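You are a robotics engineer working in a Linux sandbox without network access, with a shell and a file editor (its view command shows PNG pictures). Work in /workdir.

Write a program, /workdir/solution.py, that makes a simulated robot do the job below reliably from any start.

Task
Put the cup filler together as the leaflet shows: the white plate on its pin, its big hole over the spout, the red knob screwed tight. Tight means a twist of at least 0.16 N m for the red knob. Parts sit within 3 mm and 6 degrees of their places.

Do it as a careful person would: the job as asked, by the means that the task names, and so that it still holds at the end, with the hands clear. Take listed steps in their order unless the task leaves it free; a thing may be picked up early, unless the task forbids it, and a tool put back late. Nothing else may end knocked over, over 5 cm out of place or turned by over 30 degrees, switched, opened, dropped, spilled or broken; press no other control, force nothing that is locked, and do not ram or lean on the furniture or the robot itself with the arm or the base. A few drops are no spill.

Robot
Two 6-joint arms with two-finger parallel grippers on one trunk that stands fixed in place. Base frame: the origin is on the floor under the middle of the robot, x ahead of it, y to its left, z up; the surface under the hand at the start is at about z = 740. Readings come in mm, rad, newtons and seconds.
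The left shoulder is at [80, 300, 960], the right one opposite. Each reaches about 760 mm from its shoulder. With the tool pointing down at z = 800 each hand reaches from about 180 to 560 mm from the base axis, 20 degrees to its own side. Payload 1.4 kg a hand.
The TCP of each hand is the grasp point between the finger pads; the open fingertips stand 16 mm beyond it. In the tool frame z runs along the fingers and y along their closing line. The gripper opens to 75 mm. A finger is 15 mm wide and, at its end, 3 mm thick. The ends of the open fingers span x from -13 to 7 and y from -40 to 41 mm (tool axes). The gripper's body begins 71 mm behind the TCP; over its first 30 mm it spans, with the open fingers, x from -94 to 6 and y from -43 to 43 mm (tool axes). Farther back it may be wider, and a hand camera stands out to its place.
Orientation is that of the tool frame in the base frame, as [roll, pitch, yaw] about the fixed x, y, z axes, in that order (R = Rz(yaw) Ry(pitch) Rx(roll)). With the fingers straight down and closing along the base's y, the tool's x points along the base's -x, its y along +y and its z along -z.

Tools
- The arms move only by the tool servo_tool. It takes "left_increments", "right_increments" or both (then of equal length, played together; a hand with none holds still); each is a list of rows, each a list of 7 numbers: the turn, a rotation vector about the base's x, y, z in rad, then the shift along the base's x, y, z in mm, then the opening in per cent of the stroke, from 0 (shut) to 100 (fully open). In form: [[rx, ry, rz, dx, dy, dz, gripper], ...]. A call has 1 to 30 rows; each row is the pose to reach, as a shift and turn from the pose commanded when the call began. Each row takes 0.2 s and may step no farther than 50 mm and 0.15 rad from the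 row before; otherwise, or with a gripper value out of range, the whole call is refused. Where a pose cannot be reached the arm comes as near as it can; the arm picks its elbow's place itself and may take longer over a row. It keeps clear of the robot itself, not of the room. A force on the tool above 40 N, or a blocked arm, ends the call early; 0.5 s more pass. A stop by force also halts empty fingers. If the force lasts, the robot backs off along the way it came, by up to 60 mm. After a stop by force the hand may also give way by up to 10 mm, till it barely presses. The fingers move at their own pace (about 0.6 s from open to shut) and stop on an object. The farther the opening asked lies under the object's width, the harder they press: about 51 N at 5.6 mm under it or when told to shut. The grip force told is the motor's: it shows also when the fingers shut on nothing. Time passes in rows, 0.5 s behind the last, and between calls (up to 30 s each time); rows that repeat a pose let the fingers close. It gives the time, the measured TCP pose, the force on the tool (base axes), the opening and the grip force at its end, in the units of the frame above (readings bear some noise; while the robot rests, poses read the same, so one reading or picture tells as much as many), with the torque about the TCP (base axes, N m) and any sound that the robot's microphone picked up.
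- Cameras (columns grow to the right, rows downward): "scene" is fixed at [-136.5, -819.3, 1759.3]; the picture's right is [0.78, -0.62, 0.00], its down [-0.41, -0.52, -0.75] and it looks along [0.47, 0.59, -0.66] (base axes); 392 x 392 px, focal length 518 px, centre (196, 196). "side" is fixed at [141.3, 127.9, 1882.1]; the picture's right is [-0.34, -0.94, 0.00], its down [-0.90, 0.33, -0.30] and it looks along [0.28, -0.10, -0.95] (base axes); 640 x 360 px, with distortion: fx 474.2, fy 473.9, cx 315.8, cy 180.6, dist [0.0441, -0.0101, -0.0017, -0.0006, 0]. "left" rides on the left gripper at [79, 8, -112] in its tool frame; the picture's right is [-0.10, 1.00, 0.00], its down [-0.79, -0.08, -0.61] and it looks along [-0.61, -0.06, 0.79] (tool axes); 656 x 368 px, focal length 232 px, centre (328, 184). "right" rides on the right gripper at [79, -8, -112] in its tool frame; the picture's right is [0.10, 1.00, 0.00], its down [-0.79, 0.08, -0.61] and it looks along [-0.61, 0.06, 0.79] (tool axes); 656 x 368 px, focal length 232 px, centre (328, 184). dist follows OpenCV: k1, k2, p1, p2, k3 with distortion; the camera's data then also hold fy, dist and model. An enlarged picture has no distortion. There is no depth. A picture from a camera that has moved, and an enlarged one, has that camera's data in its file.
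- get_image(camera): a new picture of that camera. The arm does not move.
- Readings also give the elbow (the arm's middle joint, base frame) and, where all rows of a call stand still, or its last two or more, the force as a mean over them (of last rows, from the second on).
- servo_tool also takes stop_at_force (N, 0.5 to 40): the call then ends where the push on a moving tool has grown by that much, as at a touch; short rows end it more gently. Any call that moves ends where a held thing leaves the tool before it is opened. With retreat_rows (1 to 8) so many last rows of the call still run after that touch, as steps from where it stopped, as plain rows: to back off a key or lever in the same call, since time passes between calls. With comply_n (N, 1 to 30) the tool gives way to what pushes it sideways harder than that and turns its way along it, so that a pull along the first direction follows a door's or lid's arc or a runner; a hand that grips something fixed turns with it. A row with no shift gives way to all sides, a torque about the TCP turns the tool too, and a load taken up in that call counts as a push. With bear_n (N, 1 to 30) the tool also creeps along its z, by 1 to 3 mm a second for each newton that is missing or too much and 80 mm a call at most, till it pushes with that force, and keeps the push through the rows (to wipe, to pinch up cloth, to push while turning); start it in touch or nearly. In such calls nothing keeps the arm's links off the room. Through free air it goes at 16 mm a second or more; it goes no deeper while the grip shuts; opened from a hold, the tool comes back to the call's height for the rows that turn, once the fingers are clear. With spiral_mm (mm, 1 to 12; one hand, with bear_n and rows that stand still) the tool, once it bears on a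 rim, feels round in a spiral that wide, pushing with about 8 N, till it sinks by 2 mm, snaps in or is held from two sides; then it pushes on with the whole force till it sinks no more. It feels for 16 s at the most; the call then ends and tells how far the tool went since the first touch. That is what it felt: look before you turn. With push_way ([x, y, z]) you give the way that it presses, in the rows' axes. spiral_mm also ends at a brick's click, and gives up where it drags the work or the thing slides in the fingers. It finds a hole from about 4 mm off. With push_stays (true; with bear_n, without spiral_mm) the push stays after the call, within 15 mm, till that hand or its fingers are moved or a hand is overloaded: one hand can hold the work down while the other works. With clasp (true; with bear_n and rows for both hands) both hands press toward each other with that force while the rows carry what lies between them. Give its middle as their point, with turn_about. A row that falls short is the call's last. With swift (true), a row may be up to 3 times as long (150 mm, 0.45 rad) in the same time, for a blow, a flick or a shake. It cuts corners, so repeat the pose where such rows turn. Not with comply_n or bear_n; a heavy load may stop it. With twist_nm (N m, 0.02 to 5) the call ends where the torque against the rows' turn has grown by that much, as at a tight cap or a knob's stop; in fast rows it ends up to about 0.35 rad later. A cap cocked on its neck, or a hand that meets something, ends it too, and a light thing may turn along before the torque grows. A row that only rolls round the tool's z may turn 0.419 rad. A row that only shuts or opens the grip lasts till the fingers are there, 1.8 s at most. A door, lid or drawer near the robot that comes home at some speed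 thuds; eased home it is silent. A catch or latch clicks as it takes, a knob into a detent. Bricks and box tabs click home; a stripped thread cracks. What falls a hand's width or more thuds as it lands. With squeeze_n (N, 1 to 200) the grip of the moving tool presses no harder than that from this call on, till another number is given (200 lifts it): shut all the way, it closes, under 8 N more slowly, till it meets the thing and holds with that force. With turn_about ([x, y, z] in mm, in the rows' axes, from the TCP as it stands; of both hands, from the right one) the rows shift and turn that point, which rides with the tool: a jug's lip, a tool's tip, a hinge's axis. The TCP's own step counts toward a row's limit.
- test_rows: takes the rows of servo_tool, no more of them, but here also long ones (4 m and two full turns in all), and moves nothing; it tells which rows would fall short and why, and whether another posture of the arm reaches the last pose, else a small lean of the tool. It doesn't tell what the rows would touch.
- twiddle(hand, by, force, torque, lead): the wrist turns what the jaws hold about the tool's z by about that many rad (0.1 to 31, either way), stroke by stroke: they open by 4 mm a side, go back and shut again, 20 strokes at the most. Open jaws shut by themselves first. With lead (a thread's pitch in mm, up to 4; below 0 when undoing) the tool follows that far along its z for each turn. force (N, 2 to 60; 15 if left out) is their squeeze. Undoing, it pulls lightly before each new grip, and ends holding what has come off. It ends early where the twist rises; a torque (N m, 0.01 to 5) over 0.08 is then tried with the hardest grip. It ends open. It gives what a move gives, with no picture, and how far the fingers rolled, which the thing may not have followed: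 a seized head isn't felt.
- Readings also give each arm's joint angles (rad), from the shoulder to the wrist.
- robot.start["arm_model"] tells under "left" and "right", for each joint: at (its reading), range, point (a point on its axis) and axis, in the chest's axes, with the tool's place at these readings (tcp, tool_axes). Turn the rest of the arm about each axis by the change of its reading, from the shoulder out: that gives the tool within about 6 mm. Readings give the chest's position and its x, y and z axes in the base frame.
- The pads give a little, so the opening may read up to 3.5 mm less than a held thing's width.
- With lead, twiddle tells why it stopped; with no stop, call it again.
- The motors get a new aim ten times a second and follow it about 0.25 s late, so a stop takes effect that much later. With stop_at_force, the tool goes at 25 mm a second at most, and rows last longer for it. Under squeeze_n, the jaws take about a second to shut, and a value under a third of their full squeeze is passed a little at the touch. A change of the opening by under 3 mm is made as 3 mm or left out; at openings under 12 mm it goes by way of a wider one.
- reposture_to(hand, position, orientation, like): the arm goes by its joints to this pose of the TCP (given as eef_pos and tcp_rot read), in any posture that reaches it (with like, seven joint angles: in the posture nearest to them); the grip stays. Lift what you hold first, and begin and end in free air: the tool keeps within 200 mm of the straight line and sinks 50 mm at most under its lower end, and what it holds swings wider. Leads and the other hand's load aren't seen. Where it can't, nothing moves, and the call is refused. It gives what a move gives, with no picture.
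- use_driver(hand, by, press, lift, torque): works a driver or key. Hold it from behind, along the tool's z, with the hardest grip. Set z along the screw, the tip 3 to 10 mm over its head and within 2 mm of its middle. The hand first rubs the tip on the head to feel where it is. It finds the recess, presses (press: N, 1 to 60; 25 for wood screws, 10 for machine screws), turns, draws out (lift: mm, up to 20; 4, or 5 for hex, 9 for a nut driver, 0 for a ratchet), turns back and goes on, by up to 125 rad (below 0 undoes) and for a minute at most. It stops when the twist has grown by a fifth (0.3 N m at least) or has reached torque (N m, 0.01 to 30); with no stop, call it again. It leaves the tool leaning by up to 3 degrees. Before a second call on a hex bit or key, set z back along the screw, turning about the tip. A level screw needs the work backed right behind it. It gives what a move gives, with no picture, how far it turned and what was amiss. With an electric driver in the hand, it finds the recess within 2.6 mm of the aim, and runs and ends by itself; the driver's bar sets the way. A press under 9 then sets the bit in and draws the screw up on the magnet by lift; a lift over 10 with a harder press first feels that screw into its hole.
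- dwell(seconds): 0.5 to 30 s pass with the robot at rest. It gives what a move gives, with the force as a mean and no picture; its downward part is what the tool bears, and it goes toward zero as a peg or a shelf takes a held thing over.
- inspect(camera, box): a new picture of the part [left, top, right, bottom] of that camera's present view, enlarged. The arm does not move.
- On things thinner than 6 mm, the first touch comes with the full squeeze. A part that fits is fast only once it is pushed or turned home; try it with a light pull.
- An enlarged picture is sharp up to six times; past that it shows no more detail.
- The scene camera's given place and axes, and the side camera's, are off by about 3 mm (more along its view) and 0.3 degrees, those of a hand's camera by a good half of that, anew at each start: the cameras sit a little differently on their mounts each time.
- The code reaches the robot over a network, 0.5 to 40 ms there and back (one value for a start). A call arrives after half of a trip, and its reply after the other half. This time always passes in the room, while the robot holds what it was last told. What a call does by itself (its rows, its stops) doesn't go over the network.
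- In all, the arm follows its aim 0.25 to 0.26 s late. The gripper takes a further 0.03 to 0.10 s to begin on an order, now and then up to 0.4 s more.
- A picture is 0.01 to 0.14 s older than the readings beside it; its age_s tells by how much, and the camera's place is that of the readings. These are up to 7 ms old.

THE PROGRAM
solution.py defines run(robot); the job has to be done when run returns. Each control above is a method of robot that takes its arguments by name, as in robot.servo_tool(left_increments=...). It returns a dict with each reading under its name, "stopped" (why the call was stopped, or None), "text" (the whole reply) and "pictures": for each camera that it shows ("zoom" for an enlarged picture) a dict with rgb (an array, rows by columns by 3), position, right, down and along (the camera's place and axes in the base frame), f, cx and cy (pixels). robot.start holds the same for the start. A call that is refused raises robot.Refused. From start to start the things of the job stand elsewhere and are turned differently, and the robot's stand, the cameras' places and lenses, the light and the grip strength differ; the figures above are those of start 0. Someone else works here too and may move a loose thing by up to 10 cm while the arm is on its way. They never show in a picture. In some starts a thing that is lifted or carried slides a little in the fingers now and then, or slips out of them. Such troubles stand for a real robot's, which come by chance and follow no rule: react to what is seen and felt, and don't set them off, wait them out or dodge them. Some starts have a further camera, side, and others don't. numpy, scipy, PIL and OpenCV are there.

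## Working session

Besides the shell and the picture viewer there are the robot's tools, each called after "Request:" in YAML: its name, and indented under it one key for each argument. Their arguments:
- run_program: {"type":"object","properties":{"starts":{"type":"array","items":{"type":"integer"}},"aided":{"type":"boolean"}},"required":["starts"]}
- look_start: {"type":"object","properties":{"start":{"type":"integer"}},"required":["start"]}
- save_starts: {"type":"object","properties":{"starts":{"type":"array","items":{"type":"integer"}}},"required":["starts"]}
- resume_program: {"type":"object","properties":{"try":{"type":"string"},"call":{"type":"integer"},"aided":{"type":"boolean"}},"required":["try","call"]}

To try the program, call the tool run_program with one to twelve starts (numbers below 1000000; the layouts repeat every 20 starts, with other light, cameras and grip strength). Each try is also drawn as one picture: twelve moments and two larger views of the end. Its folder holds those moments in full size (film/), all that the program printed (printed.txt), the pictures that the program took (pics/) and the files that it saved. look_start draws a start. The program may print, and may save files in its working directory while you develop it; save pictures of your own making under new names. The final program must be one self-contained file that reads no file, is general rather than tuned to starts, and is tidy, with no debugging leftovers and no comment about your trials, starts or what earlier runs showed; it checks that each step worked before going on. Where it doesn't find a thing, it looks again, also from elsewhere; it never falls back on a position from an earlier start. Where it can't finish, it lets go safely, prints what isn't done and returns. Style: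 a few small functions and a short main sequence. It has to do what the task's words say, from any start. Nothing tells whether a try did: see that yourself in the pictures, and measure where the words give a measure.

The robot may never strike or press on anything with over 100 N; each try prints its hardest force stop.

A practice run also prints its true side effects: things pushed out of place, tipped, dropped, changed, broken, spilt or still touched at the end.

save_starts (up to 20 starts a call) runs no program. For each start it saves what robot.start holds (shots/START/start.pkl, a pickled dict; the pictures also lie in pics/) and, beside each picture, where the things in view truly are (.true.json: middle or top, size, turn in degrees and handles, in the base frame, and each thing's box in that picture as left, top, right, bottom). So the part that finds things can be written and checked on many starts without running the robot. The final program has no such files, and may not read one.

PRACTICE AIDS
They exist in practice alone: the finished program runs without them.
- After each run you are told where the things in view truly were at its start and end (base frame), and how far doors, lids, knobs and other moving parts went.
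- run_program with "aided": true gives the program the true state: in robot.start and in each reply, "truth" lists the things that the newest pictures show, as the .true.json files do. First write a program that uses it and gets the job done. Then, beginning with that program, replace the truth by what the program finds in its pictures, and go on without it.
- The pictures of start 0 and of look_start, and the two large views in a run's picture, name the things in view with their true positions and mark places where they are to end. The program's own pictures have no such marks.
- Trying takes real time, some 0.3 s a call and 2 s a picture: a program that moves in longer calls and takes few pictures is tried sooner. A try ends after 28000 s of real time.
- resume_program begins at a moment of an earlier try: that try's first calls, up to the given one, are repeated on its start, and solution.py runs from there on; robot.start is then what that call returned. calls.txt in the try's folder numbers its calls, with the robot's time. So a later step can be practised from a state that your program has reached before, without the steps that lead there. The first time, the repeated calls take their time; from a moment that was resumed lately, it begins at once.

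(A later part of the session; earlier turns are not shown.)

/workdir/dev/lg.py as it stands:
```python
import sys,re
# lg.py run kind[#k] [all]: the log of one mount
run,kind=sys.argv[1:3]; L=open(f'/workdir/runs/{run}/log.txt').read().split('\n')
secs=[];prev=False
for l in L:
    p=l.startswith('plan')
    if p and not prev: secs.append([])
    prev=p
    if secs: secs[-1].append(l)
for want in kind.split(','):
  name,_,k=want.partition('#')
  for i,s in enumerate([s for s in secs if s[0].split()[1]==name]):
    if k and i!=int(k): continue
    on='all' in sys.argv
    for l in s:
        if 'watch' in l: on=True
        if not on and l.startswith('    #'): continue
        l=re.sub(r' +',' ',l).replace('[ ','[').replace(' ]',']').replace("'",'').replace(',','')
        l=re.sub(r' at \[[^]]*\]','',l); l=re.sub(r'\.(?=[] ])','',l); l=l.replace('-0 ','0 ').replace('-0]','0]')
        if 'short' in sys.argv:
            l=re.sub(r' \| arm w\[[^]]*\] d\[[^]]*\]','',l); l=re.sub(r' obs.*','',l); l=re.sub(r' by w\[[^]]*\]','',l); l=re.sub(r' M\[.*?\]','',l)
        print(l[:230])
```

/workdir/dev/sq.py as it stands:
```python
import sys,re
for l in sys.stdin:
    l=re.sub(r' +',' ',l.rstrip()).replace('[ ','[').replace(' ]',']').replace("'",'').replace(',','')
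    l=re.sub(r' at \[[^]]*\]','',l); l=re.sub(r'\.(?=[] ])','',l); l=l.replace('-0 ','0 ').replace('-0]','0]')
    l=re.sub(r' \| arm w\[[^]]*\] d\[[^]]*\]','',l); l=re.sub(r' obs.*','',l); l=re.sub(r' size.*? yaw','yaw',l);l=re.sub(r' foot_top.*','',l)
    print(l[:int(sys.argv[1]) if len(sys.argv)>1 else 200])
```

Request:
run_program:
  starts: [0,1,4,5,6,7]

```text
start 0: the program ran to its end; ended at 1153 s after 1071 calls; force stops 4, the hardest at 44 N; side effects: none; picture: runs/012_start0/film.png
truly, at the start (base frame, mm): orange spout middle [453.0, 249.0, 768.0], turned -100.0 degrees; white slide plate middle [600.0, 279.0, 751.0], turned -81.0 degrees; cup wheel middle [559.0, -193.0, 751.0], turned -91.0 degrees; blue dosing cup middle [426.0, -93.0, 758.0], turned -121.0 degrees; blue dosing cup middle [433.0, -192.0, 758.0], turned -78.0 degrees; blue dosing cup middle [413.0, -316.0, 758.0], turned -74.0 degrees; blue dosing cup middle [503.0, -333.0, 758.0], turned -113.0 degrees; black bridge middle [549.0, 451.0, 752.0], turned 18.0 degrees; steel hopper middle [614.0, -349.0, 786.0], turned -81.0 degrees; red knob middle [353.0, 178.0, 750.0], turned -96.0 degrees; blue clamp frame middle [555.0, -540.0, 758.0], turned -90.0 degrees; thumb nut middle [455.0, -580.0, 746.0], turned -90.0 degrees; frame rest middle [555.0, -540.0, 748.0], turned -90.0 degrees
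truly, at the end (base frame, mm): orange spout middle [482.0, 40.0, 814.0], turned -100.0 degrees; white slide plate middle [531.0, 40.0, 856.0], turned -91.0 degrees; cup wheel middle [530.0, 40.0, 878.0], turned -92.0 degrees; blue dosing cup middle [578.0, 39.0, 870.0], turned -128.0 degrees; blue dosing cup middle [531.0, 87.0, 870.0], turned -81.0 degrees; blue dosing cup middle [516.0, 405.0, 762.0], turned -62.0 degrees; blue dosing cup middle [434.0, 300.0, 758.0], turned 31.0 degrees; black bridge middle [549.0, 451.0, 752.0], turned 17.0 degrees; steel hopper middle [614.0, -349.0, 786.0], turned -81.0 degrees; red knob middle [353.0, 178.0, 750.0], turned -96.0 degrees; thumb nut middle [455.0, -580.0, 746.0], turned -90.0 degrees; blue clamp frame middle [555.0, -540.0, 758.0], turned -90.0 degrees; frame rest middle [555.0, -540.0, 748.0], turned -90.0 degrees
the plate slipped out of the fingers
the plate slipped out of the fingers
the cup sticks above its seat
the cup does not go into its guide
the cup does not go into its guide
6, in run
    try: mount(cell,kind); break
         ~~~~~^^^^^^^^^^^
  File "solution.py", line 1097, in mount
    (cost, arm, grip, turned), part = min(plans, key=lambda p: p[0][0])
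                                      ~~~^^^^^^^^^^^^^^^^^^^^^^^^^^^^^^
ValueError: min() iterable argument is empty

start 1: the program ran to its end; ended at 544 s after 600 calls; force stops 0; side effects: none; picture: runs/012_start1/film.png
truly, at the start (base frame, mm): orange spout middle [415.0, 204.0, 768.0], turned -60.0 degrees; white slide plate middle [592.0, 246.0, 751.0], turned -102.0 degrees; cup wheel middle [611.0, -173.0, 751.0], turned -79.0 degrees; blue dosing cup middle [397.0, -33.0, 758.0], turned -79.0 degrees; blue dosing cup middle [370.0, -204.0, 758.0], turned -110.0 degrees; blue dosing cup middle [477.0, -214.0, 758.0], turned -80.0 degrees; blue dosing cup middle [552.0, -330.0, 758.0], turned -75.0 degrees; black bridge middle [459.0, 454.0, 752.0], turned 24.0 degrees; steel hopper middle [702.0, -365.0, 786.0], turned -88.0 degrees; red knob middle [326.0, 279.0, 750.0], turned -107.0 degrees; blue clamp frame middle [555.0, -540.0, 758.0], turned -90.0 degrees; thumb nut middle [455.0, -580.0, 746.0], turned -90.0 degrees; frame rest middle [555.0, -540.0, 748.0], turned -90.0 degrees
truly, at the end (base frame, mm): orange spout middle [482.0, 39.0, 814.0], turned -61.0 degrees; white slide plate middle [531.0, 40.0, 856.0], turned -90.0 degrees; cup wheel middle [530.0, 40.0, 878.0], turned -89.0 degrees; blue dosing cup middle [577.0, 41.0, 870.0], turned -78.0 degrees; blue dosing cup middle [481.0, 38.0, 870.0], turned -109.0 degrees; blue dosing cup middle [530.0, -9.0, 870.0], turned -79.0 degrees; blue dosing cup middle [528.0, 88.0, 870.0], turned -75.0 degrees; black bridge middle [578.0, 40.0, 891.0], turned -90.0 degrees; steel hopper middle [579.0, 41.0, 936.0], turned -88.0 degrees; red knob middle [326.0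, 279.0, 750.0], turned -107.0 degrees; thumb nut middle [455.0, -580.0, 746.0], turned -90.0 degrees; blue clamp frame middle [555.0, -540.0, 758.0], turned -90.0 degrees; frame rest middle [555.0, -540.0, 748.0], turned -90.0 degrees

start 4: the program ran to its end; ended at 541 s after 572 calls; force stops 0; side effects: none; picture: runs/012_start4/film.png
truly, at the start (base frame, mm): orange spout middle [383.0, 107.0, 768.0], turned -84.0 degrees; white slide plate middle [571.0, 284.0, 751.0], turned -86.0 degrees; cup wheel middle [603.0, -168.0, 751.0], turned -99.0 degrees; blue dosing cup middle [441.0, -105.0, 758.0], turned -80.0 degrees; blue dosing cup middle [339.0, -134.0, 758.0], turned -80.0 degrees; blue dosing cup middle [347.0, -212.0, 758.0], turned -75.0 degrees; blue dosing cup middle [500.0, -372.0, 758.0], turned -63.0 degrees; black bridge middle [511.0, 462.0, 752.0], turned 3.0 degrees; steel hopper middle [674.0, -350.0, 786.0], turned -53.0 degrees; red knob middle [367.0, 267.0, 750.0], turned -104.0 degrees; blue clamp frame middle [555.0, -540.0, 758.0], turned -90.0 degrees; thumb nut middle [455.0, -580.0, 746.0], turned -90.0 degrees; frame rest middle [555.0, -540.0, 748.0], turned -90.0 degrees; cup filler leaflet middle [790.0, 154.0, 873.0], turned -95.0 degrees
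truly, at the end (base frame, mm): orange spout middle [482.0, 39.0, 814.0], turned -83.0 degrees; white slide plate middle [530.0, 40.0, 856.0], turned -90.0 degrees; cup wheel middle [530.0, 40.0, 878.0], turned -92.0 degrees; blue dosing cup middle [579.0, 39.0, 870.0], turned -80.0 degrees; blue dosing cup middle [482.0, 41.0, 870.0], turned -80.0 degrees; blue dosing cup middle [529.0, -8.0, 870.0], turned -75.0 degrees; blue dosing cup middle [532.0, 89.0, 870.0], turned -64.0 degrees; black bridge middle [578.0, 40.0, 891.0], turned -90.0 degrees; steel hopper middle [579.0, 40.0, 936.0], turned -41.0 degrees; red knob middle [367.0, 267.0, 750.0], turned -104.0 degrees; thumb nut middle [455.0, -580.0, 746.0], turned -90.0 degrees; blue clamp frame middle [555.0, -540.0, 758.0], turned -90.0 degrees; frame rest middle [555.0, -540.0, 748.0], turned -90.0 degrees

start 5: the program ran to its end; ended at 537 s after 622 calls; force stops 0; side effects: none; picture: runs/012_start5/film.png
truly, at the start (base frame, mm): orange spout middle [363.0, 127.0, 768.0], turned -66.0 degrees; white slide plate middle [586.0, 264.0, 751.0], turned -92.0 degrees; cup wheel middle [584.0, -185.0, 751.0], turned -85.0 degrees; blue dosing cup middle [457.0, -140.0, 758.0], turned -75.0 degrees; blue dosing cup middle [317.0, -140.0, 758.0], turned -99.0 degrees; blue dosing cup middle [379.0, -267.0, 758.0], turned -105.0 degrees; blue dosing cup middle [489.0, -348.0, 758.0], turned -74.0 degrees; black bridge middle [480.0, 433.0, 752.0], turned 15.0 degrees; steel hopper middle [650.0, -364.0, 786.0], turned -74.0 degrees; red knob middle [467.0, 221.0, 750.0], turned -127.0 degrees; blue clamp frame middle [555.0, -540.0, 758.0], turned -90.0 degrees; thumb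 nut middle [455.0, -580.0, 746.0], turned -90.0 degrees; frame rest middle [555.0, -540.0, 748.0], turned -90.0 degrees; cup filler leaflet middle [814.0, 141.0, 873.0], turned -100.0 degrees
truly, at the end (base frame, mm): orange spout middle [482.0, 39.0, 814.0], turned -66.0 degrees; white slide plate middle [529.0, 40.0, 856.0], turned -90.0 degrees; cup wheel middle [530.0, 40.0, 878.0], turned -88.0 degrees; blue dosing cup middle [531.0, -7.0, 870.0], turned -74.0 degrees; blue dosing cup middle [483.0, 38.0, 870.0], turned -99.0 degrees; blue dosing cup middle [528.0, 89.0, 870.0], turned -105.0 degrees; blue dosing cup middle [578.0, 43.0, 870.0], turned -72.0 degrees; black bridge middle [578.0, 41.0, 891.0], turned -90.0 degrees; steel hopper middle [577.0, 41.0, 936.0], turned -69.0 degrees; red knob middle [467.0, 221.0, 750.0], turned -127.0 degrees; thumb nut middle [455.0, -580.0, 746.0], turned -90.0 degrees; blue clamp frame middle [555.0, -540.0, 758.0], turned -90.0 degrees; frame rest middle [555.0, -540.0, 748.0], turned -90.0 degrees

start 6: the program ran to its end; ended at 528 s after 524 calls; force stops 0; side effects: none; picture: runs/012_start6/film.png
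truly, at the start (base frame, mm): orange spout middle [433.0, 243.0, 768.0], turned -87.0 degrees; white slide plate middle [577.0, 268.0, 751.0], turned -98.0 degrees; cup wheel middle [575.0, -191.0, 751.0], turned -102.0 degrees; blue dosing cup middle [430.0, -95.0, 758.0], turned -115.0 degrees; blue dosing cup middle [347.0, -183.0, 758.0], turned -113.0 degrees; blue dosing cup middle [379.0, -292.0, 758.0], turned -56.0 degrees; blue dosing cup middle [454.0, -344.0, 758.0], turned -87.0 degrees; black bridge middle [628.0, 449.0, 752.0], turned 9.0 degrees; steel hopper middle [652.0, -357.0, 786.0], turned -84.0 degrees; red knob middle [437.0, 311.0, 750.0], turned -119.0 degrees; blue clamp frame middle [555.0, -540.0, 758.0], turned -90.0 degrees; thumb nut middle [455.0, -580.0, 746.0], turned -90.0 degrees; frame rest middle [555.0, -540.0, 748.0], turned -90.0 degrees
truly, at the end (base frame, mm): orange spout middle [483.0, 40.0, 814.0], turned -86.0 degrees; white slide plate middle [531.0, 40.0, 856.0], turned -90.0 degrees; cup wheel middle [530.0, 40.0, 878.0], turned -88.0 degrees; blue dosing cup middle [578.0, 42.0, 870.0], turned -113.0 degrees; blue dosing cup middle [528.0, 89.0, 870.0], turned -112.0 degrees; blue dosing cup middle [532.0, -7.0, 870.0], turned -56.0 degrees; blue dosing cup middle [483.0, 38.0, 870.0], turned -87.0 degrees; black bridge middle [578.0, 40.0, 891.0], turned -90.0 degrees; steel hopper middle [700.0, -27.0, 786.0], turned -44.0 degrees; red knob middle [437.0, 311.0, 750.0], turned -119.0 degrees; thumb nut middle [455.0, -580.0, 746.0], turned -90.0 degrees; blue clamp frame middle [555.0, -540.0, 758.0], turned -90.0 degrees; frame rest middle [555.0, -540.0, 748.0], turned -90.0 degrees
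the hopper slipped out of the fingers
ile "solution.py", line 1206, in run
    try: mount(cell,kind); break
         ~~~~~^^^^^^^^^^^
  File "solution.py", line 1097, in mount
    (cost, arm, grip, turned), part = min(plans, key=lambda p: p[0][0])
    ^^^^^^^^^^^^^^^^^^^^^^^^^
ValueError: not enough values to unpack (expected 4, got 1)

start 7: the program ran to its end; ended at 542 s after 608 calls; force stops 0; side effects: none; picture: runs/012_start7/film.png
truly, at the start (base frame, mm): orange spout middle [312.0, 179.0, 768.0], turned -58.0 degrees; white slide plate middle [584.0, 271.0, 751.0], turned -78.0 degrees; cup wheel middle [585.0, -189.0, 751.0], turned -109.0 degrees; blue dosing cup middle [362.0, -51.0, 758.0], turned -66.0 degrees; blue dosing cup middle [407.0, -206.0, 758.0], turned -117.0 degrees; blue dosing cup middle [396.0, -294.0, 758.0], turned -84.0 degrees; blue dosing cup middle [556.0, -372.0, 758.0], turned -113.0 degrees; black bridge middle [543.0, 432.0, 752.0], turned -8.0 degrees; steel hopper middle [686.0, -373.0, 786.0], turned -87.0 degrees; red knob middle [337.0, 277.0, 750.0], turned -94.0 degrees; blue clamp frame middle [555.0, -540.0, 758.0], turned -90.0 degrees; thumb nut middle [455.0, -580.0, 746.0], turned -90.0 degrees; frame rest middle [555.0, -540.0, 748.0], turned -90.0 degrees
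truly, at the end (base frame, mm): orange spout middle [482.0, 39.0, 814.0], turned -58.0 degrees; white slide plate middle [530.0, 40.0, 856.0], turned -90.0 degrees; cup wheel middle [530.0, 40.0, 878.0], turned -90.0 degrees; blue dosing cup middle [579.0, 40.0, 870.0], turned -65.0 degrees; blue dosing cup middle [483.0, 39.0, 870.0], turned -116.0 degrees; blue dosing cup middle [531.0, -8.0, 870.0], turned -84.0 degrees; blue dosing cup middle [531.0, 87.0, 870.0], turned -113.0 degrees; black bridge middle [578.0, 40.0, 891.0], turned -90.0 degrees; steel hopper middle [578.0, 40.0, 936.0], turned -89.0 degrees; red knob middle [337.0, 277.0, 750.0], turned -94.0 degrees; thumb nut middle [455.0, -580.0, 746.0], turned -90.0 degrees; blue clamp frame middle [555.0, -540.0, 758.0], turned -90.0 degrees; frame rest middle [555.0, -540.0, 748.0], turned -90.0 degrees
```

```bash
cd /workdir; grep -h 'TROUBLE\|Error' runs/012_*/log.txt | cut -c1-150
```

```text
TROUBLE the plate slipped out of the fingers
TROUBLE the plate slipped out of the fingers
TROUBLE the cup sticks above its seat
TROUBLE the cup does not go into its guide
TROUBLE the cup does not go into its guide
ValueError: min() iterable argument is empty
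TROUBLE the hopper slipped out of the fingers
ValueError: not enough values to unpack (expected 4, got 1)
```

```bash
cd /workdir; python3 dev/lg.py 012_start0 'plate#0' all | python3 dev/sq.py 230| grep -v '^ #.* r n' | head -16; echo ...;  python3 dev/lg.py 012_start0 'plate#1' all | python3 dev/sq.py 230| grep -v '^ #.* r n'| head -16; echo; python3 dev/lg.py 012_start6 'hopper#0' all | python3 dev/sq.py 230 | grep -v '^ #.* l n'| head -17; grep -h '^survey' runs/012_start[06]/log.txt | cut -c1-400
```

```text
plan plate [595.5 277.7] cost 0 left lean 25 head -7 -16 0.3s
 #82 l n3 by w[0 0 0] d[0.2 0.5 59.9] lag [0.1 -0.7 -1.2] F[-0.6 0.3 -2.9] M[-0.04 -0.06 0.0] gap 50.7
 #83 l n8 by w[1.2 -0.1 0.1] d[117.2 247.6 -1] lag [0.4 -0.7 1.5] F[-1.7 -0.2 0.2] M[0.02 -0.05 0.04] gap 50.7
 #84 l n7 by w[0.1 0.4 -0.6] d[-0.6 -0.2 -130.9] lag [1.6 1.5 2.5] F[0.9 -0.3 1.2] M[0.02 0.02 0.02] gap 50.7
 relook v009 True 0.85/413 part w[0 0 -0.2] d[1.1 0.1 0] arm w[-0.3 0 0] d[0 0 -1.7]
 #87 l n5 by w[0.2 0 -0.3] d[-0.5 -1.6 -27.8] lag [-0.6 0.6 -0.4] F[-3.0 0.6 0.8] M[0.02 -0.02 0.05] gap 50.7
 relook v010 True 0.81/430 part w[0 0 -0.2] d[0 -1.1 0] arm w[0 -0.1 0] d[0 0 0]
 #90 l n5 by w[0.1 0 -0.1] d[0.6 -1.8 -20.5] lag [-0.6 -0.8 0.2] F[-1.0 -0.8 0.4] M[0.0 0.03 0.0] gap 50.7
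 relook v011 True 0.87/435 part w[0 0 0.1] d[-0.1 -0.4 0] arm w[-0.1 0 0] d[0 0 0.3]
 #93 l n3 by w[0 0 0] d[0 0 0] lag [-0.5 0.2 -0.5] F[0.3 -0.1 -0.4] M[-0.06 0.0 0.05] gap 31.1
 #94 l n5 by w[0 0 0] d[0 0.2 30] lag [-1.1 0.6 -3.9] F[-0.5 0.3 -1.4] M[0.0 -0.01 -0.01] gap 0.0 stopped in row 5 (left hand): the held thing left the tool; the commanded pose is now the measured one [stopped in row 5 (left hand)
 #97 l n8 by w[-0.2 -0.1 0] d[0.3 1.2 169.7] lag [1.1 0.3 1.4] F[-5.2 -0.8 -1.6] M[-0.01 -0.03 0.0] gap 0.0
TROUBLE the plate slipped out of the fingers
 #98 l n3 by w[0 0 0] d[0 0 0] lag [-0.7 0.5 -0.7] F[1.9 0.6 0.4] M[0.01 0.03 -0.01] gap 20.0
 #99 l n4 by w[-0.1 -0.4 0] d[-13.7 0.5 40.7] lag [0.6 -1.9 -1.4] F[-0.9 -0.2 -1.1] M[-0.01 -0.03 -0.02] gap 20.0
 #100 l n2 by w[-0.1 -1.5 0.1] d[-14.1 0.4 15.9] lag [-1.9 0.7 -0.9] F[6.3 -0.4 3.5] M[0.02 0.07 0.0] gap 20.0
...
plan plate [591.7 278.7] cost 0 left lean 25 head -15 -21 0.3s
 #134 l n9 by w[-5.2 -14.3 4.3] d[286.5 -21.5 4] lag [3.1 0.3 3.8] F[-5.1 0.1 -0.8] M[-0.01 -0.08 0.01] gap 51.0
 #135 l n8 by w[-0.3 1.1 0.4] d[-3.5 -1.8 -172.9] lag [-3.5 2.2 -0.7] F[0.4 -0.2 2.2] M[0.03 -0.01 0.06] gap 51.0
 relook v012 True 0.85/433 part w[0 0 -0.2] d[1.6 1.3 0] arm w[-0.2 -0.1 0] d[0 0 -2]
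 #138 l n5 by w[0.4 -1.1 -0.2] d[5.1 -1.2 -24.3] lag [0.6 -1.3 0.9] F[1.3 -0.6 1.3] M[-0.06 0.04 0.01] gap 51.0
 relook v013 True 0.83/421 part w[0 0 -0.2] d[-0.1 -1.1 0] arm w[-0.2 0.1 0] d[0 0 -0.2]
 #141 l n5 by w[0.2 0 -0.2] d[-0.7 0 -21.7] lag [0.5 -0.4 -0.3] F[-0.3 -0.4 0.8] M[-0.04 0.0 0.02] gap 51.0
 relook v014 True 0.87/435 part w[0 0 0] d[0.1 0.5 0] arm w[0 -0.1 0] d[0 0 0.3]
 #144 l n3 by w[0 0 0] d[0 0 0] lag [0.3 0.2 -1] F[0.1 0.7 1.1] M[0.0 -0.08 0.07] gap 31.4
 #145 l n5 by w[0 0 0] d[0 0.3 29.9] lag [-2.9 0.1 -4] F[1.9 -0.3 -2.4] M[-0.04 -0.02 0.0] gap 31.4
 #148 l n8 by w[-0.2 -0.1 0] d[0.2 1.5 169.7] lag [2 0.3 -76.4] F[2.9 -0.8 -0.5] M[0.0 0.02 0.0] gap 0.0 stopped in row 4 (left hand): the held thing left the tool; the commanded pose is now the measured one [stopped in row 4 (lef
TROUBLE the plate slipped out of the fingers
 #149 l n3 by w[0 0 0] d[0 0 0] lag [0 -0.1 0.5] F[-0.6 -1.1 -0.6] M[0.02 -0.02 0.02] gap 20.0
 #150 l n4 by w[-0.1 0 0] d[0.1 0.4 49.5] lag [1 -0.9 -0.1] F[-5.3 -0.3 -1.3] M[-0.02 0.02 -0.01] gap 20.0
 #151 l n4 by w[-0.2 -0.5 0] d[-21.4 0.9 78.3] lag [-1.7 2 0.1] F[-3.7 0.3 -2.5] M[0.0 -0.06 0.0] gap 20.0
 #152 l n11 by w[-3.4 -7.1 -12.2] d[-293.9 -89.1 14.6] lag [2.2 -2 0.3] F[1.9 -1.3 1.3] M[-0.02 -0.03 -0.02] gap 20.0

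plan hopper [663.1 -364.6] cost 52 right lean 60 head 15 15 1.0s
 #474 r n10 by w[10.2 -12.2 -50.2] d[139 -213.1 -0.8] lag [-0.3 0.8 1.3] F[-2.6 0.0 -0.8] M[-0.02 0.01 0.0] gap 23.2
 #475 r n7 by w[0.1 0.1 -0.6] d[1.5 -0.4 -150.8] lag [1.5 0.5 1.2] F[-0.2 -0.5 0.3] M[-0.01 -0.01 0.01] gap 23.2
 relook v080 True 0.71/403 part w[0 0 0] d[-1.8 -0.8 0] arm w[0.5 0.2 0] d[0 0 0.6]
 #478 r n5 by w[-0.5 -0.2 0] d[-3.1 -1.1 -28.9] lag [-0.3 0.3 -0.4] F[0.3 1.3 0.9] M[0.02 0.04 -0.02] gap 23.2
 relook v081 True 0.76/476 part w[0 0 0] d[-0.3 -1.1 0] arm w[0 -0.1 0] d[0 0 -0.2]
 #481 r n5 by w[-0.4 0 0] d[0.1 -1.4 -21.4] lag [-0.9 0.2 -0.3] F[-2.3 0.1 1.4] M[0.04 0.04 -0.02] gap 23.2
 relook v082 True 0.72/316 part w[0 0 0] d[0.4 -0.4 0] arm w[0 -0.1 0] d[0 0 -0.2]
 #484 r n3 by w[0 0 0] d[0 0 0] lag [0.7 -0.2 -0.3] F[-3.1 -0.1 0.9] M[0.0 0.0 -0.02] gap 4.8
 #485 r n5 by w[0 0 0] d[-0.2 -0.1 30.1] lag [-2.9 0.4 -4.2] F[0.4 -0.4 -1.0] M[0.05 -0.09 0.03] gap 2.4
 #488 r n8 by w[0.3 0 0] d[-1.4 -0.5 172.4] lag [-0.9 0.6 -2.8] F[-1.3 0.5 -2.1] M[0.06 0.0 0.02] gap 2.4
 #489 r n18 by w[0.1 -1.8 0.2] d[-71.6 395.8 5.2] lag [11.7 -48 6.3] F[-1.3 0.0 -0.1] M[0.01 0.0 0.03] gap 0.0 stopped in row 16 (right hand): the held thing left the tool; the commanded pose is now the measured one [heard: thud s
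TROUBLE the hopper slipped out of the fingers
 #490 r n3 by w[0 0 0] d[0 0 0] lag [0.3 -0.2 0] F[0.5 0.3 0.4] M[0.02 -0.01 0.0] gap 20.0
 #491 r n4 by w[0 0 0] d[-0.4 -0.6 49.9] lag [-0.9 0.8 0.1] F[-4.1 -3.0 -2.3] M[0.03 0.02 0.04] gap 20.0
 #496 r n11 by w[-9.8 27.1 11.8] d[-303.5 -213.5 -3.1] lag [0.9 -0.3 -0.8] F[1.2 0.8 0.0] M[0.03 -0.02 -0.01] gap 20.0
 #497 r n5 by w[0.3 0.3 0.2] d[-0.5 0.8 -56.1] lag [-0.6 -0.9 -0.5] F[1.3 0.2 1.2] M[0.0 0.01 0.01] gap 20.0
survey 11s [534.9  36. ] [('wheel', 573.0, -197.0, 0.88), ('bridge', 539.0, 449.0, 0.85), ('plate', 595.0, 278.0, 0.77), ('hopper', 642.0, -349.0, 0.68), ('cup', 450.0, -200.0, 0.87), ('cup', 438.0, -328.0, 0.86), ('cup', 524.0, -340.0, 0.86), ('cup', 438.0, -101.0, 0.85), ('spout', 451.0, 243.0, 0.82), ('knob', 354.0, 167.0, 0.87)]
survey 10s [534.9  36. ] [('wheel', 572.0, -197.0, 0.89), ('bridge', 539.0, 448.0, 0.86), ('plate', 592.0, 279.0, 0.81), ('hopper', 635.0, -353.0, 0.67), ('cup', 447.0, -198.0, 0.88), ('cup', 523.0, -340.0, 0.86), ('cup', 437.0, -99.0, 0.86), ('knob', 352.0, 166.0, 0.86), ('cup', 440.0, -327.0, 0.83)]
survey 11s [534.9  36. ] [('wheel', 572.0, -197.0, 0.89), ('bridge', 539.0, 448.0, 0.85), ('plate', 587.0, 283.0, 0.8), ('hopper', 633.0, -353.0, 0.67), ('cup', 447.0, -200.0, 0.88), ('cup', 436.0, -99.0, 0.86), ('cup', 521.0, -339.0, 0.84), ('cup', 437.0, -325.0, 0.85), ('knob', 353.0, 165.0, 0.84)]
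survey 12s [534.9  36. ] [('bridge', 539.0, 448.0, 0.84), ('hopper', 637.0, -349.0, 0.78), ('cup', 435.0, -323.0, 0.86), ('cup', 524.0, -340.0, 0.85), ('knob', 354.0, 166.0, 0.84)]
survey 14s [534.9  36. ] [('bridge', 537.0, 450.0, 0.89), ('hopper', 637.0, -351.0, 0.72), ('cup', 526.0, -340.0, 0.86), ('knob', 349.0, 171.0, 0.83)]
survey 11s [534.9  36. ] [('hopper', 638.0, -350.0, 0.77), ('bridge', 537.0, 447.0, 0.77), ('knob', 353.0, 166.0, 0.83)]
survey 11s [538.2  31.8] [('wheel', 583.0, -200.0, 0.94), ('hopper', 663.0, -365.0, 0.77), ('bridge', 638.0, 441.0, 0.8), ('plate', 586.0, 260.0, 0.82), ('cup', 355.0, -191.0, 0.9), ('cup', 389.0, -300.0, 0.9), ('cup', 439.0, -103.0, 0.89), ('cup', 463.0, -355.0, 0.87), ('spout', 441.0, 234.0, 0.73), ('knob', 441.0, 306.0, 0.85)]
survey 5s [538.2  31.8] [('knob', 447.0, 302.0, 0.77), ('hopper', 768.0, 95.0, 0.65)]
```

View /workdir/runs/012_start0/film.png

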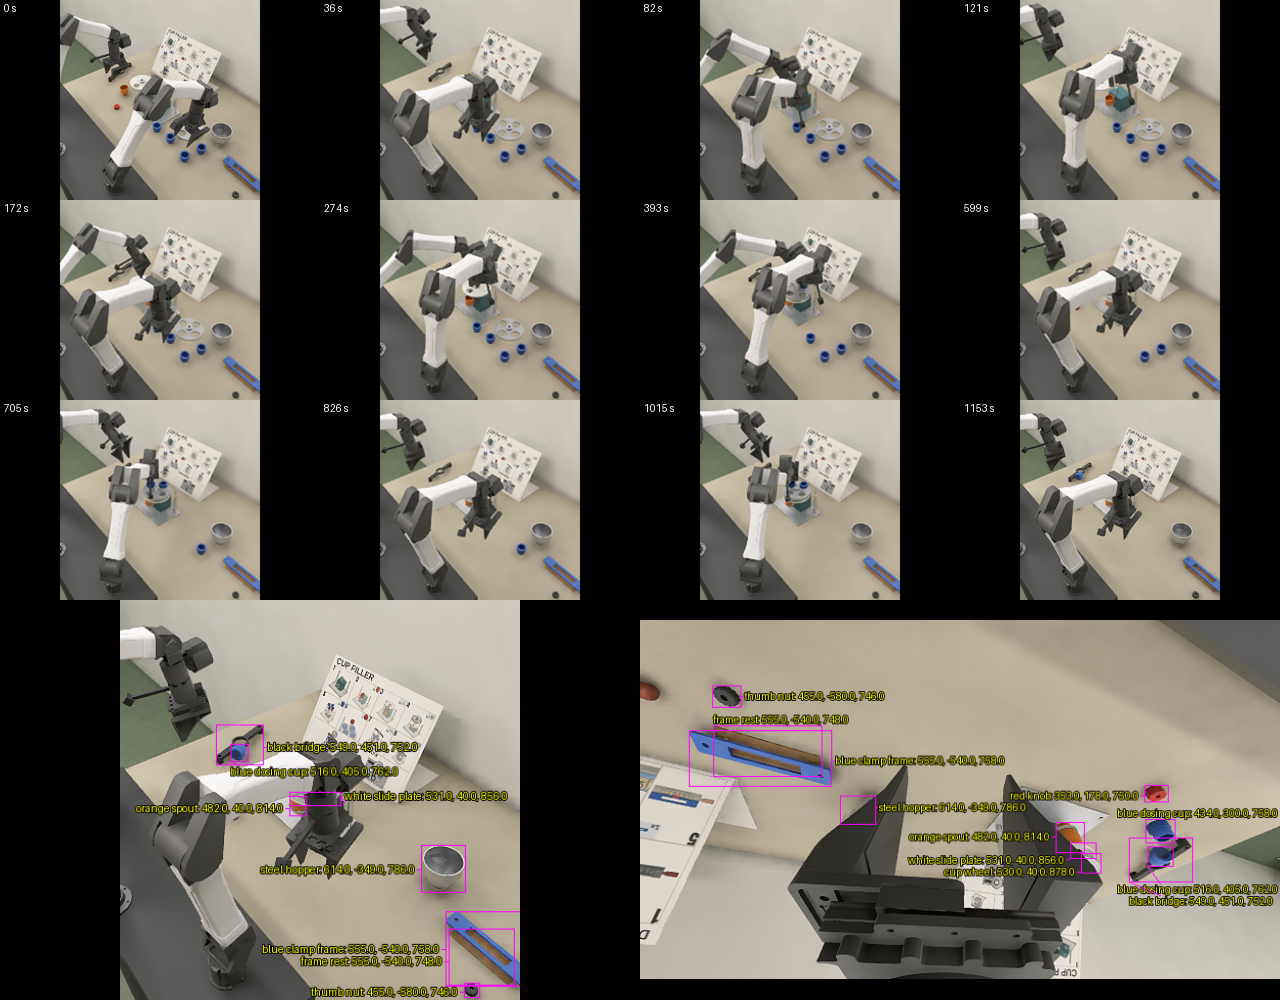

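```bash
cd /workdir; for s in 1 4 5 7; do python3 dev/lg.py 012_start$s 'hopper#0' all | python3 dev/sq.py 230 | grep -v '^ #.* l n' | grep -B5 -m1 watch | sed 's/ by w.*gap/ gap/' | tr '\n' ' '; echo; done;  python3 dev/lg.py 012_start0 'cup#1' short | python3 dev/sq.py 170 | head -32; grep -h '^plan cup' runs/012_start0/log.txt
```

```text
 #549 r n3 gap 4.1  #550 r n5 gap 4.1  #553 r n9 gap 4.1  #554 r n18 gap 4.1  #555 r n4 gap 4.1  watch v097 m0.54/629 cams [0.74 0.69] OFF w[-1.4 -0.2 0] d[-0.8 -0.6 22.7] slip w[-0.8 -0.5 0] d[0.3 1.4 0.1] 
 #516 r n3 gap 5.1  #517 r n5 gap 5.1  #520 r n8 gap 5.1  #521 r n17 gap 5.1  #522 r n4 gap 5.1  watch v090 m0.59/671 cams [0.66 0.82] OFF w[-1.9 1.7 0] d[4.1 0.6 23.6] slip w[-2.1 1.4 0] d[5.6 1.7 0.6] 
 #571 r n3 gap 3.7  #572 r n5 gap 3.7  #575 r n9 gap 3.7  #576 r n18 gap 3.7  #577 r n4 gap 3.7  watch v100 m0.58/672 cams [0.69 0.82] OFF w[-1.9 1.3 0] d[0.2 -3.3 23.9] slip w[-1.5 0.8 0] d[2.3 -1.7 0.1] 
 #557 r n3 gap 4.8  #558 r n5 gap 4.8  #561 r n9 gap 4.8  #562 r n19 gap 4.8  #563 r n4 gap 4.8  watch v099 m0.53/668 cams [0.69 0.76] OFF w[-0.5 -0.9 0] d[-2.7 -0.7 22.3] slip w[0 -1.4 0] d[0.8 -0.8 0.6] 
plan cup [447.4 -199.8] cost 65 right lean 35 head 52 53 2.9s
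plan cup [521 -339.1] cost 65 right lean 35 head 53 52 2.6s
plan cup [437.3 -325] cost 65 right lean 35 head 52 52 2.6s
 relook v048 True 0.84/266 part w[0 0 0] d[-5.4 -3.3 0] arm w[0.2 0.1 0] d[0 0 -2.4]
 relook v049 True 0.83/278 part w[0 0 0] d[-1 0.2 0] arm w[0 -0.1 0] d[0 0 0]
 relook v050 True 0.82/282 part w[0 0 0] d[-1.3 1.1 0] arm w[0.1 0 0] d[0 0 0.6]
 watch v051 m0.74/262 cams [0.60 0.57] OFF w[4.6 -8.6 0] d[24 12.9 112] slip w[-1.4 -2.6 0] d[2.6 -3.4 1.1]
 #388 r n14 d[-13.1 -4.5 -91.7] lag [14 15.3 -24.4] F[-4.1 -4.5 22.5] gap 44.0 [stops so far: 3 the hardest at 40 N]
 watch v052 m0.32/209 cams [0.55 0.62] OFF w[-8.9 10.1 0] d[0.3 1.5 18] slip w[-12.8 12.4 0] d[-8.6 -9.8 9.7]
 #393 r n5 d[-9.2 -8.1 15.1] lag [-30.7 -26.8 -53.1] F[5.4 4.6 -0.9] gap 44.0 [stops so far: 3 the hardest at 40 N]
 watch v053 m0.47/20 cams [0.12 0.60] OFF w[-8.8 9.8 0] d[-39.3 -37.2 -15.4] slip w[-0.7 1.3 0] d[-0.3 -0.2 -0.2]
 #398 r n11 d[30.5 28.3 49.8] lag [-2.5 -4.5 2.6] F[-6.0 -5.8 4.1] gap 44.0 [stops so far: 3 the hardest at 40 N]
 watch v054 m0.40/238 cams [0.59 0.61] OFF w[-3.2 2.3 0] d[-0.1 -0.4 18.4] slip w[1.7 -0.5 0] d[-1.9 -2.6 0.6]
 #403 r n4 d[-1.8 -1.5 8.3] lag [0.5 0 -3.7] F[3.3 1.0 1.3] gap 44.0 [stops so far: 3 the hardest at 40 N]
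 watch v055 m0.37/175 cams [0.65 0.79] OFF w[-3.5 1.2 0] d[-0.1 -0.6 18.4] slip w[-0.4 -0.1 0] d[0 -0.3 -0.2]
 #408 r n4 d[-0.9 -1.4 7.8] lag [1.5 0.4 -0.4] F[2.6 2.2 -0.5] gap 44.0 [stops so far: 3 the hardest at 40 N]
 watch v056 m0.32/253 cams [0.66 0.77] OFF w[-1.8 -1.1 0] d[-0.2 0.9 22.9] slip w[0.1 -1.6 0] d[-0.2 0.4 -0.4]
 #413 r n5 d[1.2 -2.2 -7.7] lag [0.4 -0.4 2.8] F[0.2 -0.3 1.2] gap 44.0 [stops so far: 3 the hardest at 40 N]
 watch v057 m0.48/129 cams [0.75 0.78] OFF w[-1.4 2.4 0] d[-0.7 -1 18.5] slip w[-1.8 2.6 0] d[-0.2 -1.1 -0.1]
 #418 r n4 d[-1.6 -0.7 8.1] lag [-0.5 0.4 -2.3] F[0.6 -0.1 -1.1] gap 44.0 [stops so far: 3 the hardest at 40 N]
 watch v058 m0.36/160 cams [0.71 0.79] OFF w[-3.9 4.2 0] d[-0.3 -0.1 19.6] slip w[-4.2 3.5 0] d[-0.2 -0.1 -2.5]
 #423 r n4 d[-4.5 -4.2 8.2] lag [0.2 1.5 0.5] F[2.3 3.1 -0.6] gap 44.0 [stops so far: 3 the hardest at 40 N]
 watch v059 m0.69/236 cams [0.71 0.82] OFF w[-5.9 5.4 0] d[0.7 2.4 24.1] slip w[-5.9 5.6 0] d[-0.1 0.5 -1.3]
 #428 r n3 d[-4.5 -5.5 2.3] lag [-0.6 1 0.8] F[1.0 2.3 -1.2] gap 44.0 [stops so far: 3 the hardest at 40 N]
 watch v060 m0.68/238 cams [0.75 0.80] OFF w[-2.1 2.3 0] d[-1.4 5.1 25.1] slip w[-0.3 0.3 0] d[-0.1 -0.1 -0.1]
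 #433 r n4 d[-1.5 -7.9 0.8] lag [1.2 0.3 0.2] F[0.9 1.5 -0.8] gap 44.0 [stops so far: 3 the hardest at 40 N]
 watch v061 m0.67/221 cams [0.73 0.80] OFF w[0 0.2 0] d[1.2 0.4 25.5] slip w[-0.1 -0.1 0] d[0.1 0 0]
 #438 r n3 d[-0.8 -0.3 -0.3] lag [-0.5 -0.4 0.3] F[2.4 1.7 -0.7] gap 44.0 [stops so far: 3 the hardest at 40 N]
 watch v062 m0.67/221 cams [0.72 0.80] OFF w[0.1 0.3 0] d[0.2 -0.6 25.8] slip w[0 0.1 0] d[0 0 0]
 #443 r n6 d[-0.1 0.7 -10.7] lag [0.5 -0.1 2.9] F[-2.7 -1.3 2.8] gap 44.0 [stops so far: 3 the hardest at 40 N]
 watch v063 m0.75/158 cams [0.80 0.79] OFF w[1.1 -0.1 0] d[1.2 0.4 18.7] slip w[0.4 -0.2 0] d[-0.1 -0.3 0.1]
 #448 r n3 d[-0.9 0.6 6] lag [-0.3 0.7 -2.5] F[-0.9 0.3 -1.6] gap 44.0 [stops so far: 3 the hardest at 40 N]
plan cup [ 447.4 -199.8] cost 61 right lean 40 head 15 15 3.0s
plan cup [435.7 -98.9] cost 52 left lean 35 head -23 -22 5.8s
plan cup [ 521.  -339.1] cost 61 right lean 40 head 15 15 2.9s
plan cup [ 437.3 -325. ] cost 61 right lean 40 head 15 15 2.9s
plan cup [ 447.4 -199.8] cost 65 right lean 35 head 52 53 2.9s
plan cup [ 521.  -339.1] cost 65 right lean 35 head 53 52 2.6s
plan cup [ 437.3 -325. ] cost 65 right lean 35 head 52 52 2.6s
plan cup [ 435.1 -322.9] cost 69 right lean 35 head 45 45 2.8s
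plan cup [ 523.6 -339.7] cost 69 right lean 35 head 45 45 2.9s
plan cup [ 525.5 -339.8] cost 78 right lean 35 head 45 45 3.3sException ignored on flushing sys.stdout:
BrokenPipeError: [Errno 32] Broken pipe
```

```bash
cd /workdir; grep -B8 -A2 -m1 'v051' runs/012_start0/log.txt | cut -c1-260;  grep -m3 'stopped in.*force\|N;' runs/012_start0/log.txt | cut -c1-420; grep -h -A1 '^plan cup' runs/012_start[1457]/log.txt | grep -c .; grep -h 'hardest' runs/012_start0/log.txt | head -2 | cut -c1-400
```

```text
  relook v050 True 0.82/282 part w[-0. -0.  0.] d[-1.3  1.1 -0. ] arm w[ 0.1 -0.   0. ] d[0.  0.  0.6]
    #377 r n3 by w[0. 0. 0.] d[0. 0. 0.] at [ 438. -206.  780.] lag [0.1 0.1 0.2] F[-0.5, -0.3, 0.6] M[-0.04, 0.04, 0.01] gap 44.7   ['stops so far: 1, the hardest at 40 N']
    #378 r n5 by w[-0. -0. -0.] d[-1.2 -0.3 30.3] at [ 436. -206.  807.] lag [-1.6 -0.3 -2.7] F[0.8, 0.5, -2.2] M[-0.03, -0.01, -0.02] gap 44.7   ['stops so far: 1, the hardest at 40 N']
    #379 l n2 by w[ 0. -0.  0.] d[ 0.   0.1 15.8] at [299. 292. 998.] lag [-1.1 -0.6 -0.6] F[-0.8, -0.1, -1.5] M[0.02, -0.01, -0.02] gap 54.5   ['stops so far: 1, the hardest at 40 N']
    #380 l n13 by w[-23.8 -25.8 -45.4] d[160.5 -72.7   2.3] at [ 462.  220. 1000.] lag [-0.5 -3.1  1.4] F[-2.6, -0.9, -0.8] M[0.01, -0.02, 0.0] gap 54.5   ['stops so far: 1, the hardest at 40 N']
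    #381 r n8 by w[ 0.1 -0.1 -0.1] d[ -6.8  -1.9 160.2] at [ 438. -207.  969.] lag [ 1.9 -1.2  1.2] F[0.5, -0.7, -0.8] M[0.02, 0.0, 0.0] gap 44.7   ['stops so far: 1, the hardest at 40 N']
    #382 r n14 by w[5.2 1.1 0.1] d[ 95.3 298.4   9.7] at [535.  85. 974.] lag [3.1 4.3 8.1] F[-12.1, -12.2, -3.8] M[-0.04, -0.04, 0.0] gap 44.7  stopped in row 14 (right hand): the arm was blocked; the commanded pose is now the measured one ['stops so far: 2, 
    #383 r n5 by w[-1.5  1.7 -0.1] d[ -1.4  -2.9 -47.8] at [547.  97. 999.] lag [10.8 12.1 76.9] F[-1.4, -0.6, -1.8] M[-0.22, 0.28, 0.0] gap 44.4  stopped in row 1 (right hand): the force on the tool passed its limit at 40 N (the readings are from after the st
  watch v051 m0.74/262 cams ['0.60', '0.57'] OFF w[ 4.6 -8.6 -0. ] d[ 24.   12.9 112. ] | arm w[-0.2  0.3  0. ] d[ 1.4 -4.2  1.9] slip w[-1.4 -2.6 -0. ] d[ 2.6 -3.4  1.1] obs 2.4 0.7s
    #388 r n14 by w[-4.9  8.7  0.2] d[-13.1  -4.5 -91.7] at [543.  99. 889.] lag [ 14.   15.3 -24.4] F[-4.1, -4.5, 22.5] M[-0.35, 0.4, 0.09] gap 44.0   ['stops so far: 3, the hardest at 40 N']
  watch v052 m0.32/209 cams ['0.55', '0.62'] OFF w[-8.9 10.1  0. ] d[ 0.3  1.5 18. ] | arm w[ 3.1 -1.6  0.6] d[-5.7 -7.3  9. ] slip w[-12.8  12.4  -0. ] d[-8.6 -9.8  9.7] obs 0.9 2.6s
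    #313 r n2 by w[ 0.1 -0.1  0. ] d[-3.9 -3.1 37. ] at [510.  20. 911.] lag [-21.5 -14.3 -77.9] F[-2.1, -2.7, -1.5] M[0.03, -0.01, 0.04] gap 39.2  stopped in row 2 (right hand): the force on the tool passed its limit at 40 N (the readings are from after the stop); the commanded pose is now the measured one ['stops so far: 1, the hardest at 40 N', 'stopped in row 2 (right hand): the force on the tool passed its limit
    #383 r n5 by w[-1.5  1.7 -0.1] d[ -1.4  -2.9 -47.8] at [547.  97. 999.] lag [10.8 12.1 76.9] F[-1.4, -0.6, -1.8] M[-0.22, 0.28, 0.0] gap 44.4  stopped in row 1 (right hand): the force on the tool passed its limit at 40 N (the readings are from after the stop); the commanded pose is now the measured one ['stops so far: 3, the hardest at 40 N', 'stopped in row 1 (right hand): the force on the tool passed its limit 
    #608 r n6 by w[-1.6  2.  -0.2] d[  0.1  -1.7 -51.4] at [ 551.   96. 1004.] lag [11.6 10.4 83.1] F[-8.3, -7.9, 6.3] M[-0.29, 0.1, -0.05] gap 45.1  stopped in row 2 (right hand): the force on the tool passed its limit at 40 N (the readings are from after the stop); the commanded pose is now the measured one ['stops so far: 4, the hardest at 40 N', 'stopped in row 2 (right hand): the force on the tool passed its lim
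71
    #313 r n2 by w[ 0.1 -0.1  0. ] d[-3.9 -3.1 37. ] at [510.  20. 911.] lag [-21.5 -14.3 -77.9] F[-2.1, -2.7, -1.5] M[0.03, -0.01, 0.04] gap 39.2  stopped in row 2 (right hand): the force on the tool passed its limit at 40 N (the readings are from after the stop); the commanded pose is now the measured one ['stops so far: 1, the hardest at 40 N', 'stopped in row 2 (right hand): the force on the t
    #314 r n13 by w[ -6.7   7.8 -19.7] d[-218.4 -324.7   53.1] at [ 295. -291.  986.] lag [-4.6 -0.5  3.6] F[1.9, 0.9, 1.8] M[-0.03, 0.06, -0.01] gap 39.2   ['stops so far: 1, the hardest at 40 N']
```

```bash
cd /workdir; ls runs/012_start6/film; python3 - <<'E'
from PIL import Image
im=Image.open('/workdir/runs/012_start6/film.png'); im.crop((0,600,1280,1000)).save('/workdir/pics/m.png')
E
grep -h 'left the tool' runs/00[789]*/log.txt | wc -l;  grep -c watch runs/008_start0/log.txt; grep '^plan' runs/008_start0/log.txt; for s in 0 6 1 4; do echo s$s; awk '/^plan/{k=$2;f=1} /watch/&&f{f=0; match($0,/slip w\[[^]]*\] d\[[^]]*\]/); print k, substr($0,RSTART+5,RLENGTH-5)}' runs/012_start$s/log.txt | python3 dev/sq.py | tr '\n' ';'; echo; done
```

```text
00_0s.png
01_25s.png
02_53s.png
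03_74s.png
04_98s.png
05_125s.png
06_167s.png
07_216s.png
08_270s.png
09_340s.png
10_449s.png
11_528s.png
0
0
s0
spout w[0 0.1 0] d[-0.2 1.6 0];plate w[0 0.2 -0.2] d[0.4 1.7 -0.2];wheel w[0 0 -0.3] d[1.8 -2.9 -0.3];cup w[0.2 0.2 0] d[2.5 2.8 0.1];cup w[-1.4 -2.6 0] d[2.6 -3.4 1.1];cup w[-1.7 1.2 0] d[0.9 -2.6 0.4];cup w[-6.3 5.9 0] d[-0.6 -4.4 -0.6];
s6
spout w[0 0.2 0] d[-0.5 1.9 0.1];plate w[0 0.1 0.2] d[0.2 3.4 0.4];wheel w[0 0 0] d[-0.5 0.6 0];cup w[0 0.1 0] d[0.7 1.5 0];cup w[0.1 0 0] d[-0.1 0.3 0];cup w[-0.1 0 0] d[0 -0.3 -0.2];cup w[-0.2 0.1 0] d[-0.5 0.2 0];bridge w[0.1 -0.1 4.1] d[2 -1.1 0.2];
s1
spout w[0.1 0.2 0] d[-0.6 0.1 0.5];plate w[0 0.1 -0.2] d[0.2 -1.4 0.3];wheel w[0 0.1 0] d[0.3 0.3 0];cup w[-0.3 0.3 0] d[-0.8 -3.2 0.1];cup w[0.1 -0.1 0] d[0.5 0.4 0.3];cup w[-0.1 0 0] d[-0.2 0 -0.2];cup w[0.2 0.2 0] d[-0.7 0.8 -0.1];bridge w[0.1 0.1 2.7] d[-0.6 -2.5 0];hopper w[-0.8 -0.5 0] d[0.3 1.4 0.1];
s4
spout w[0.8 0.1 0] d[0.2 0.2 0.5];plate w[0 0.4 -0.1] d[-1.3 -1.9 0.5];wheel w[0 -0.2 -0.1] d[-0.2 0.8 0.2];cup w[-0.2 0 0] d[-0.1 -2.3 -0.1];cup w[0.2 0.3 0] d[0.1 0.4 0];cup w[0.4 -0.3 0] d[0.5 1.4 -0.1];cup w[0.1 -0.2 0] d[-0.3 0.6 -0.2];bridge w[0 0.1 0.1] d[-1.4 -1 -0.1];hopper w[-2.1 1.4 0] d[5.6 1.7 0.6];
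```

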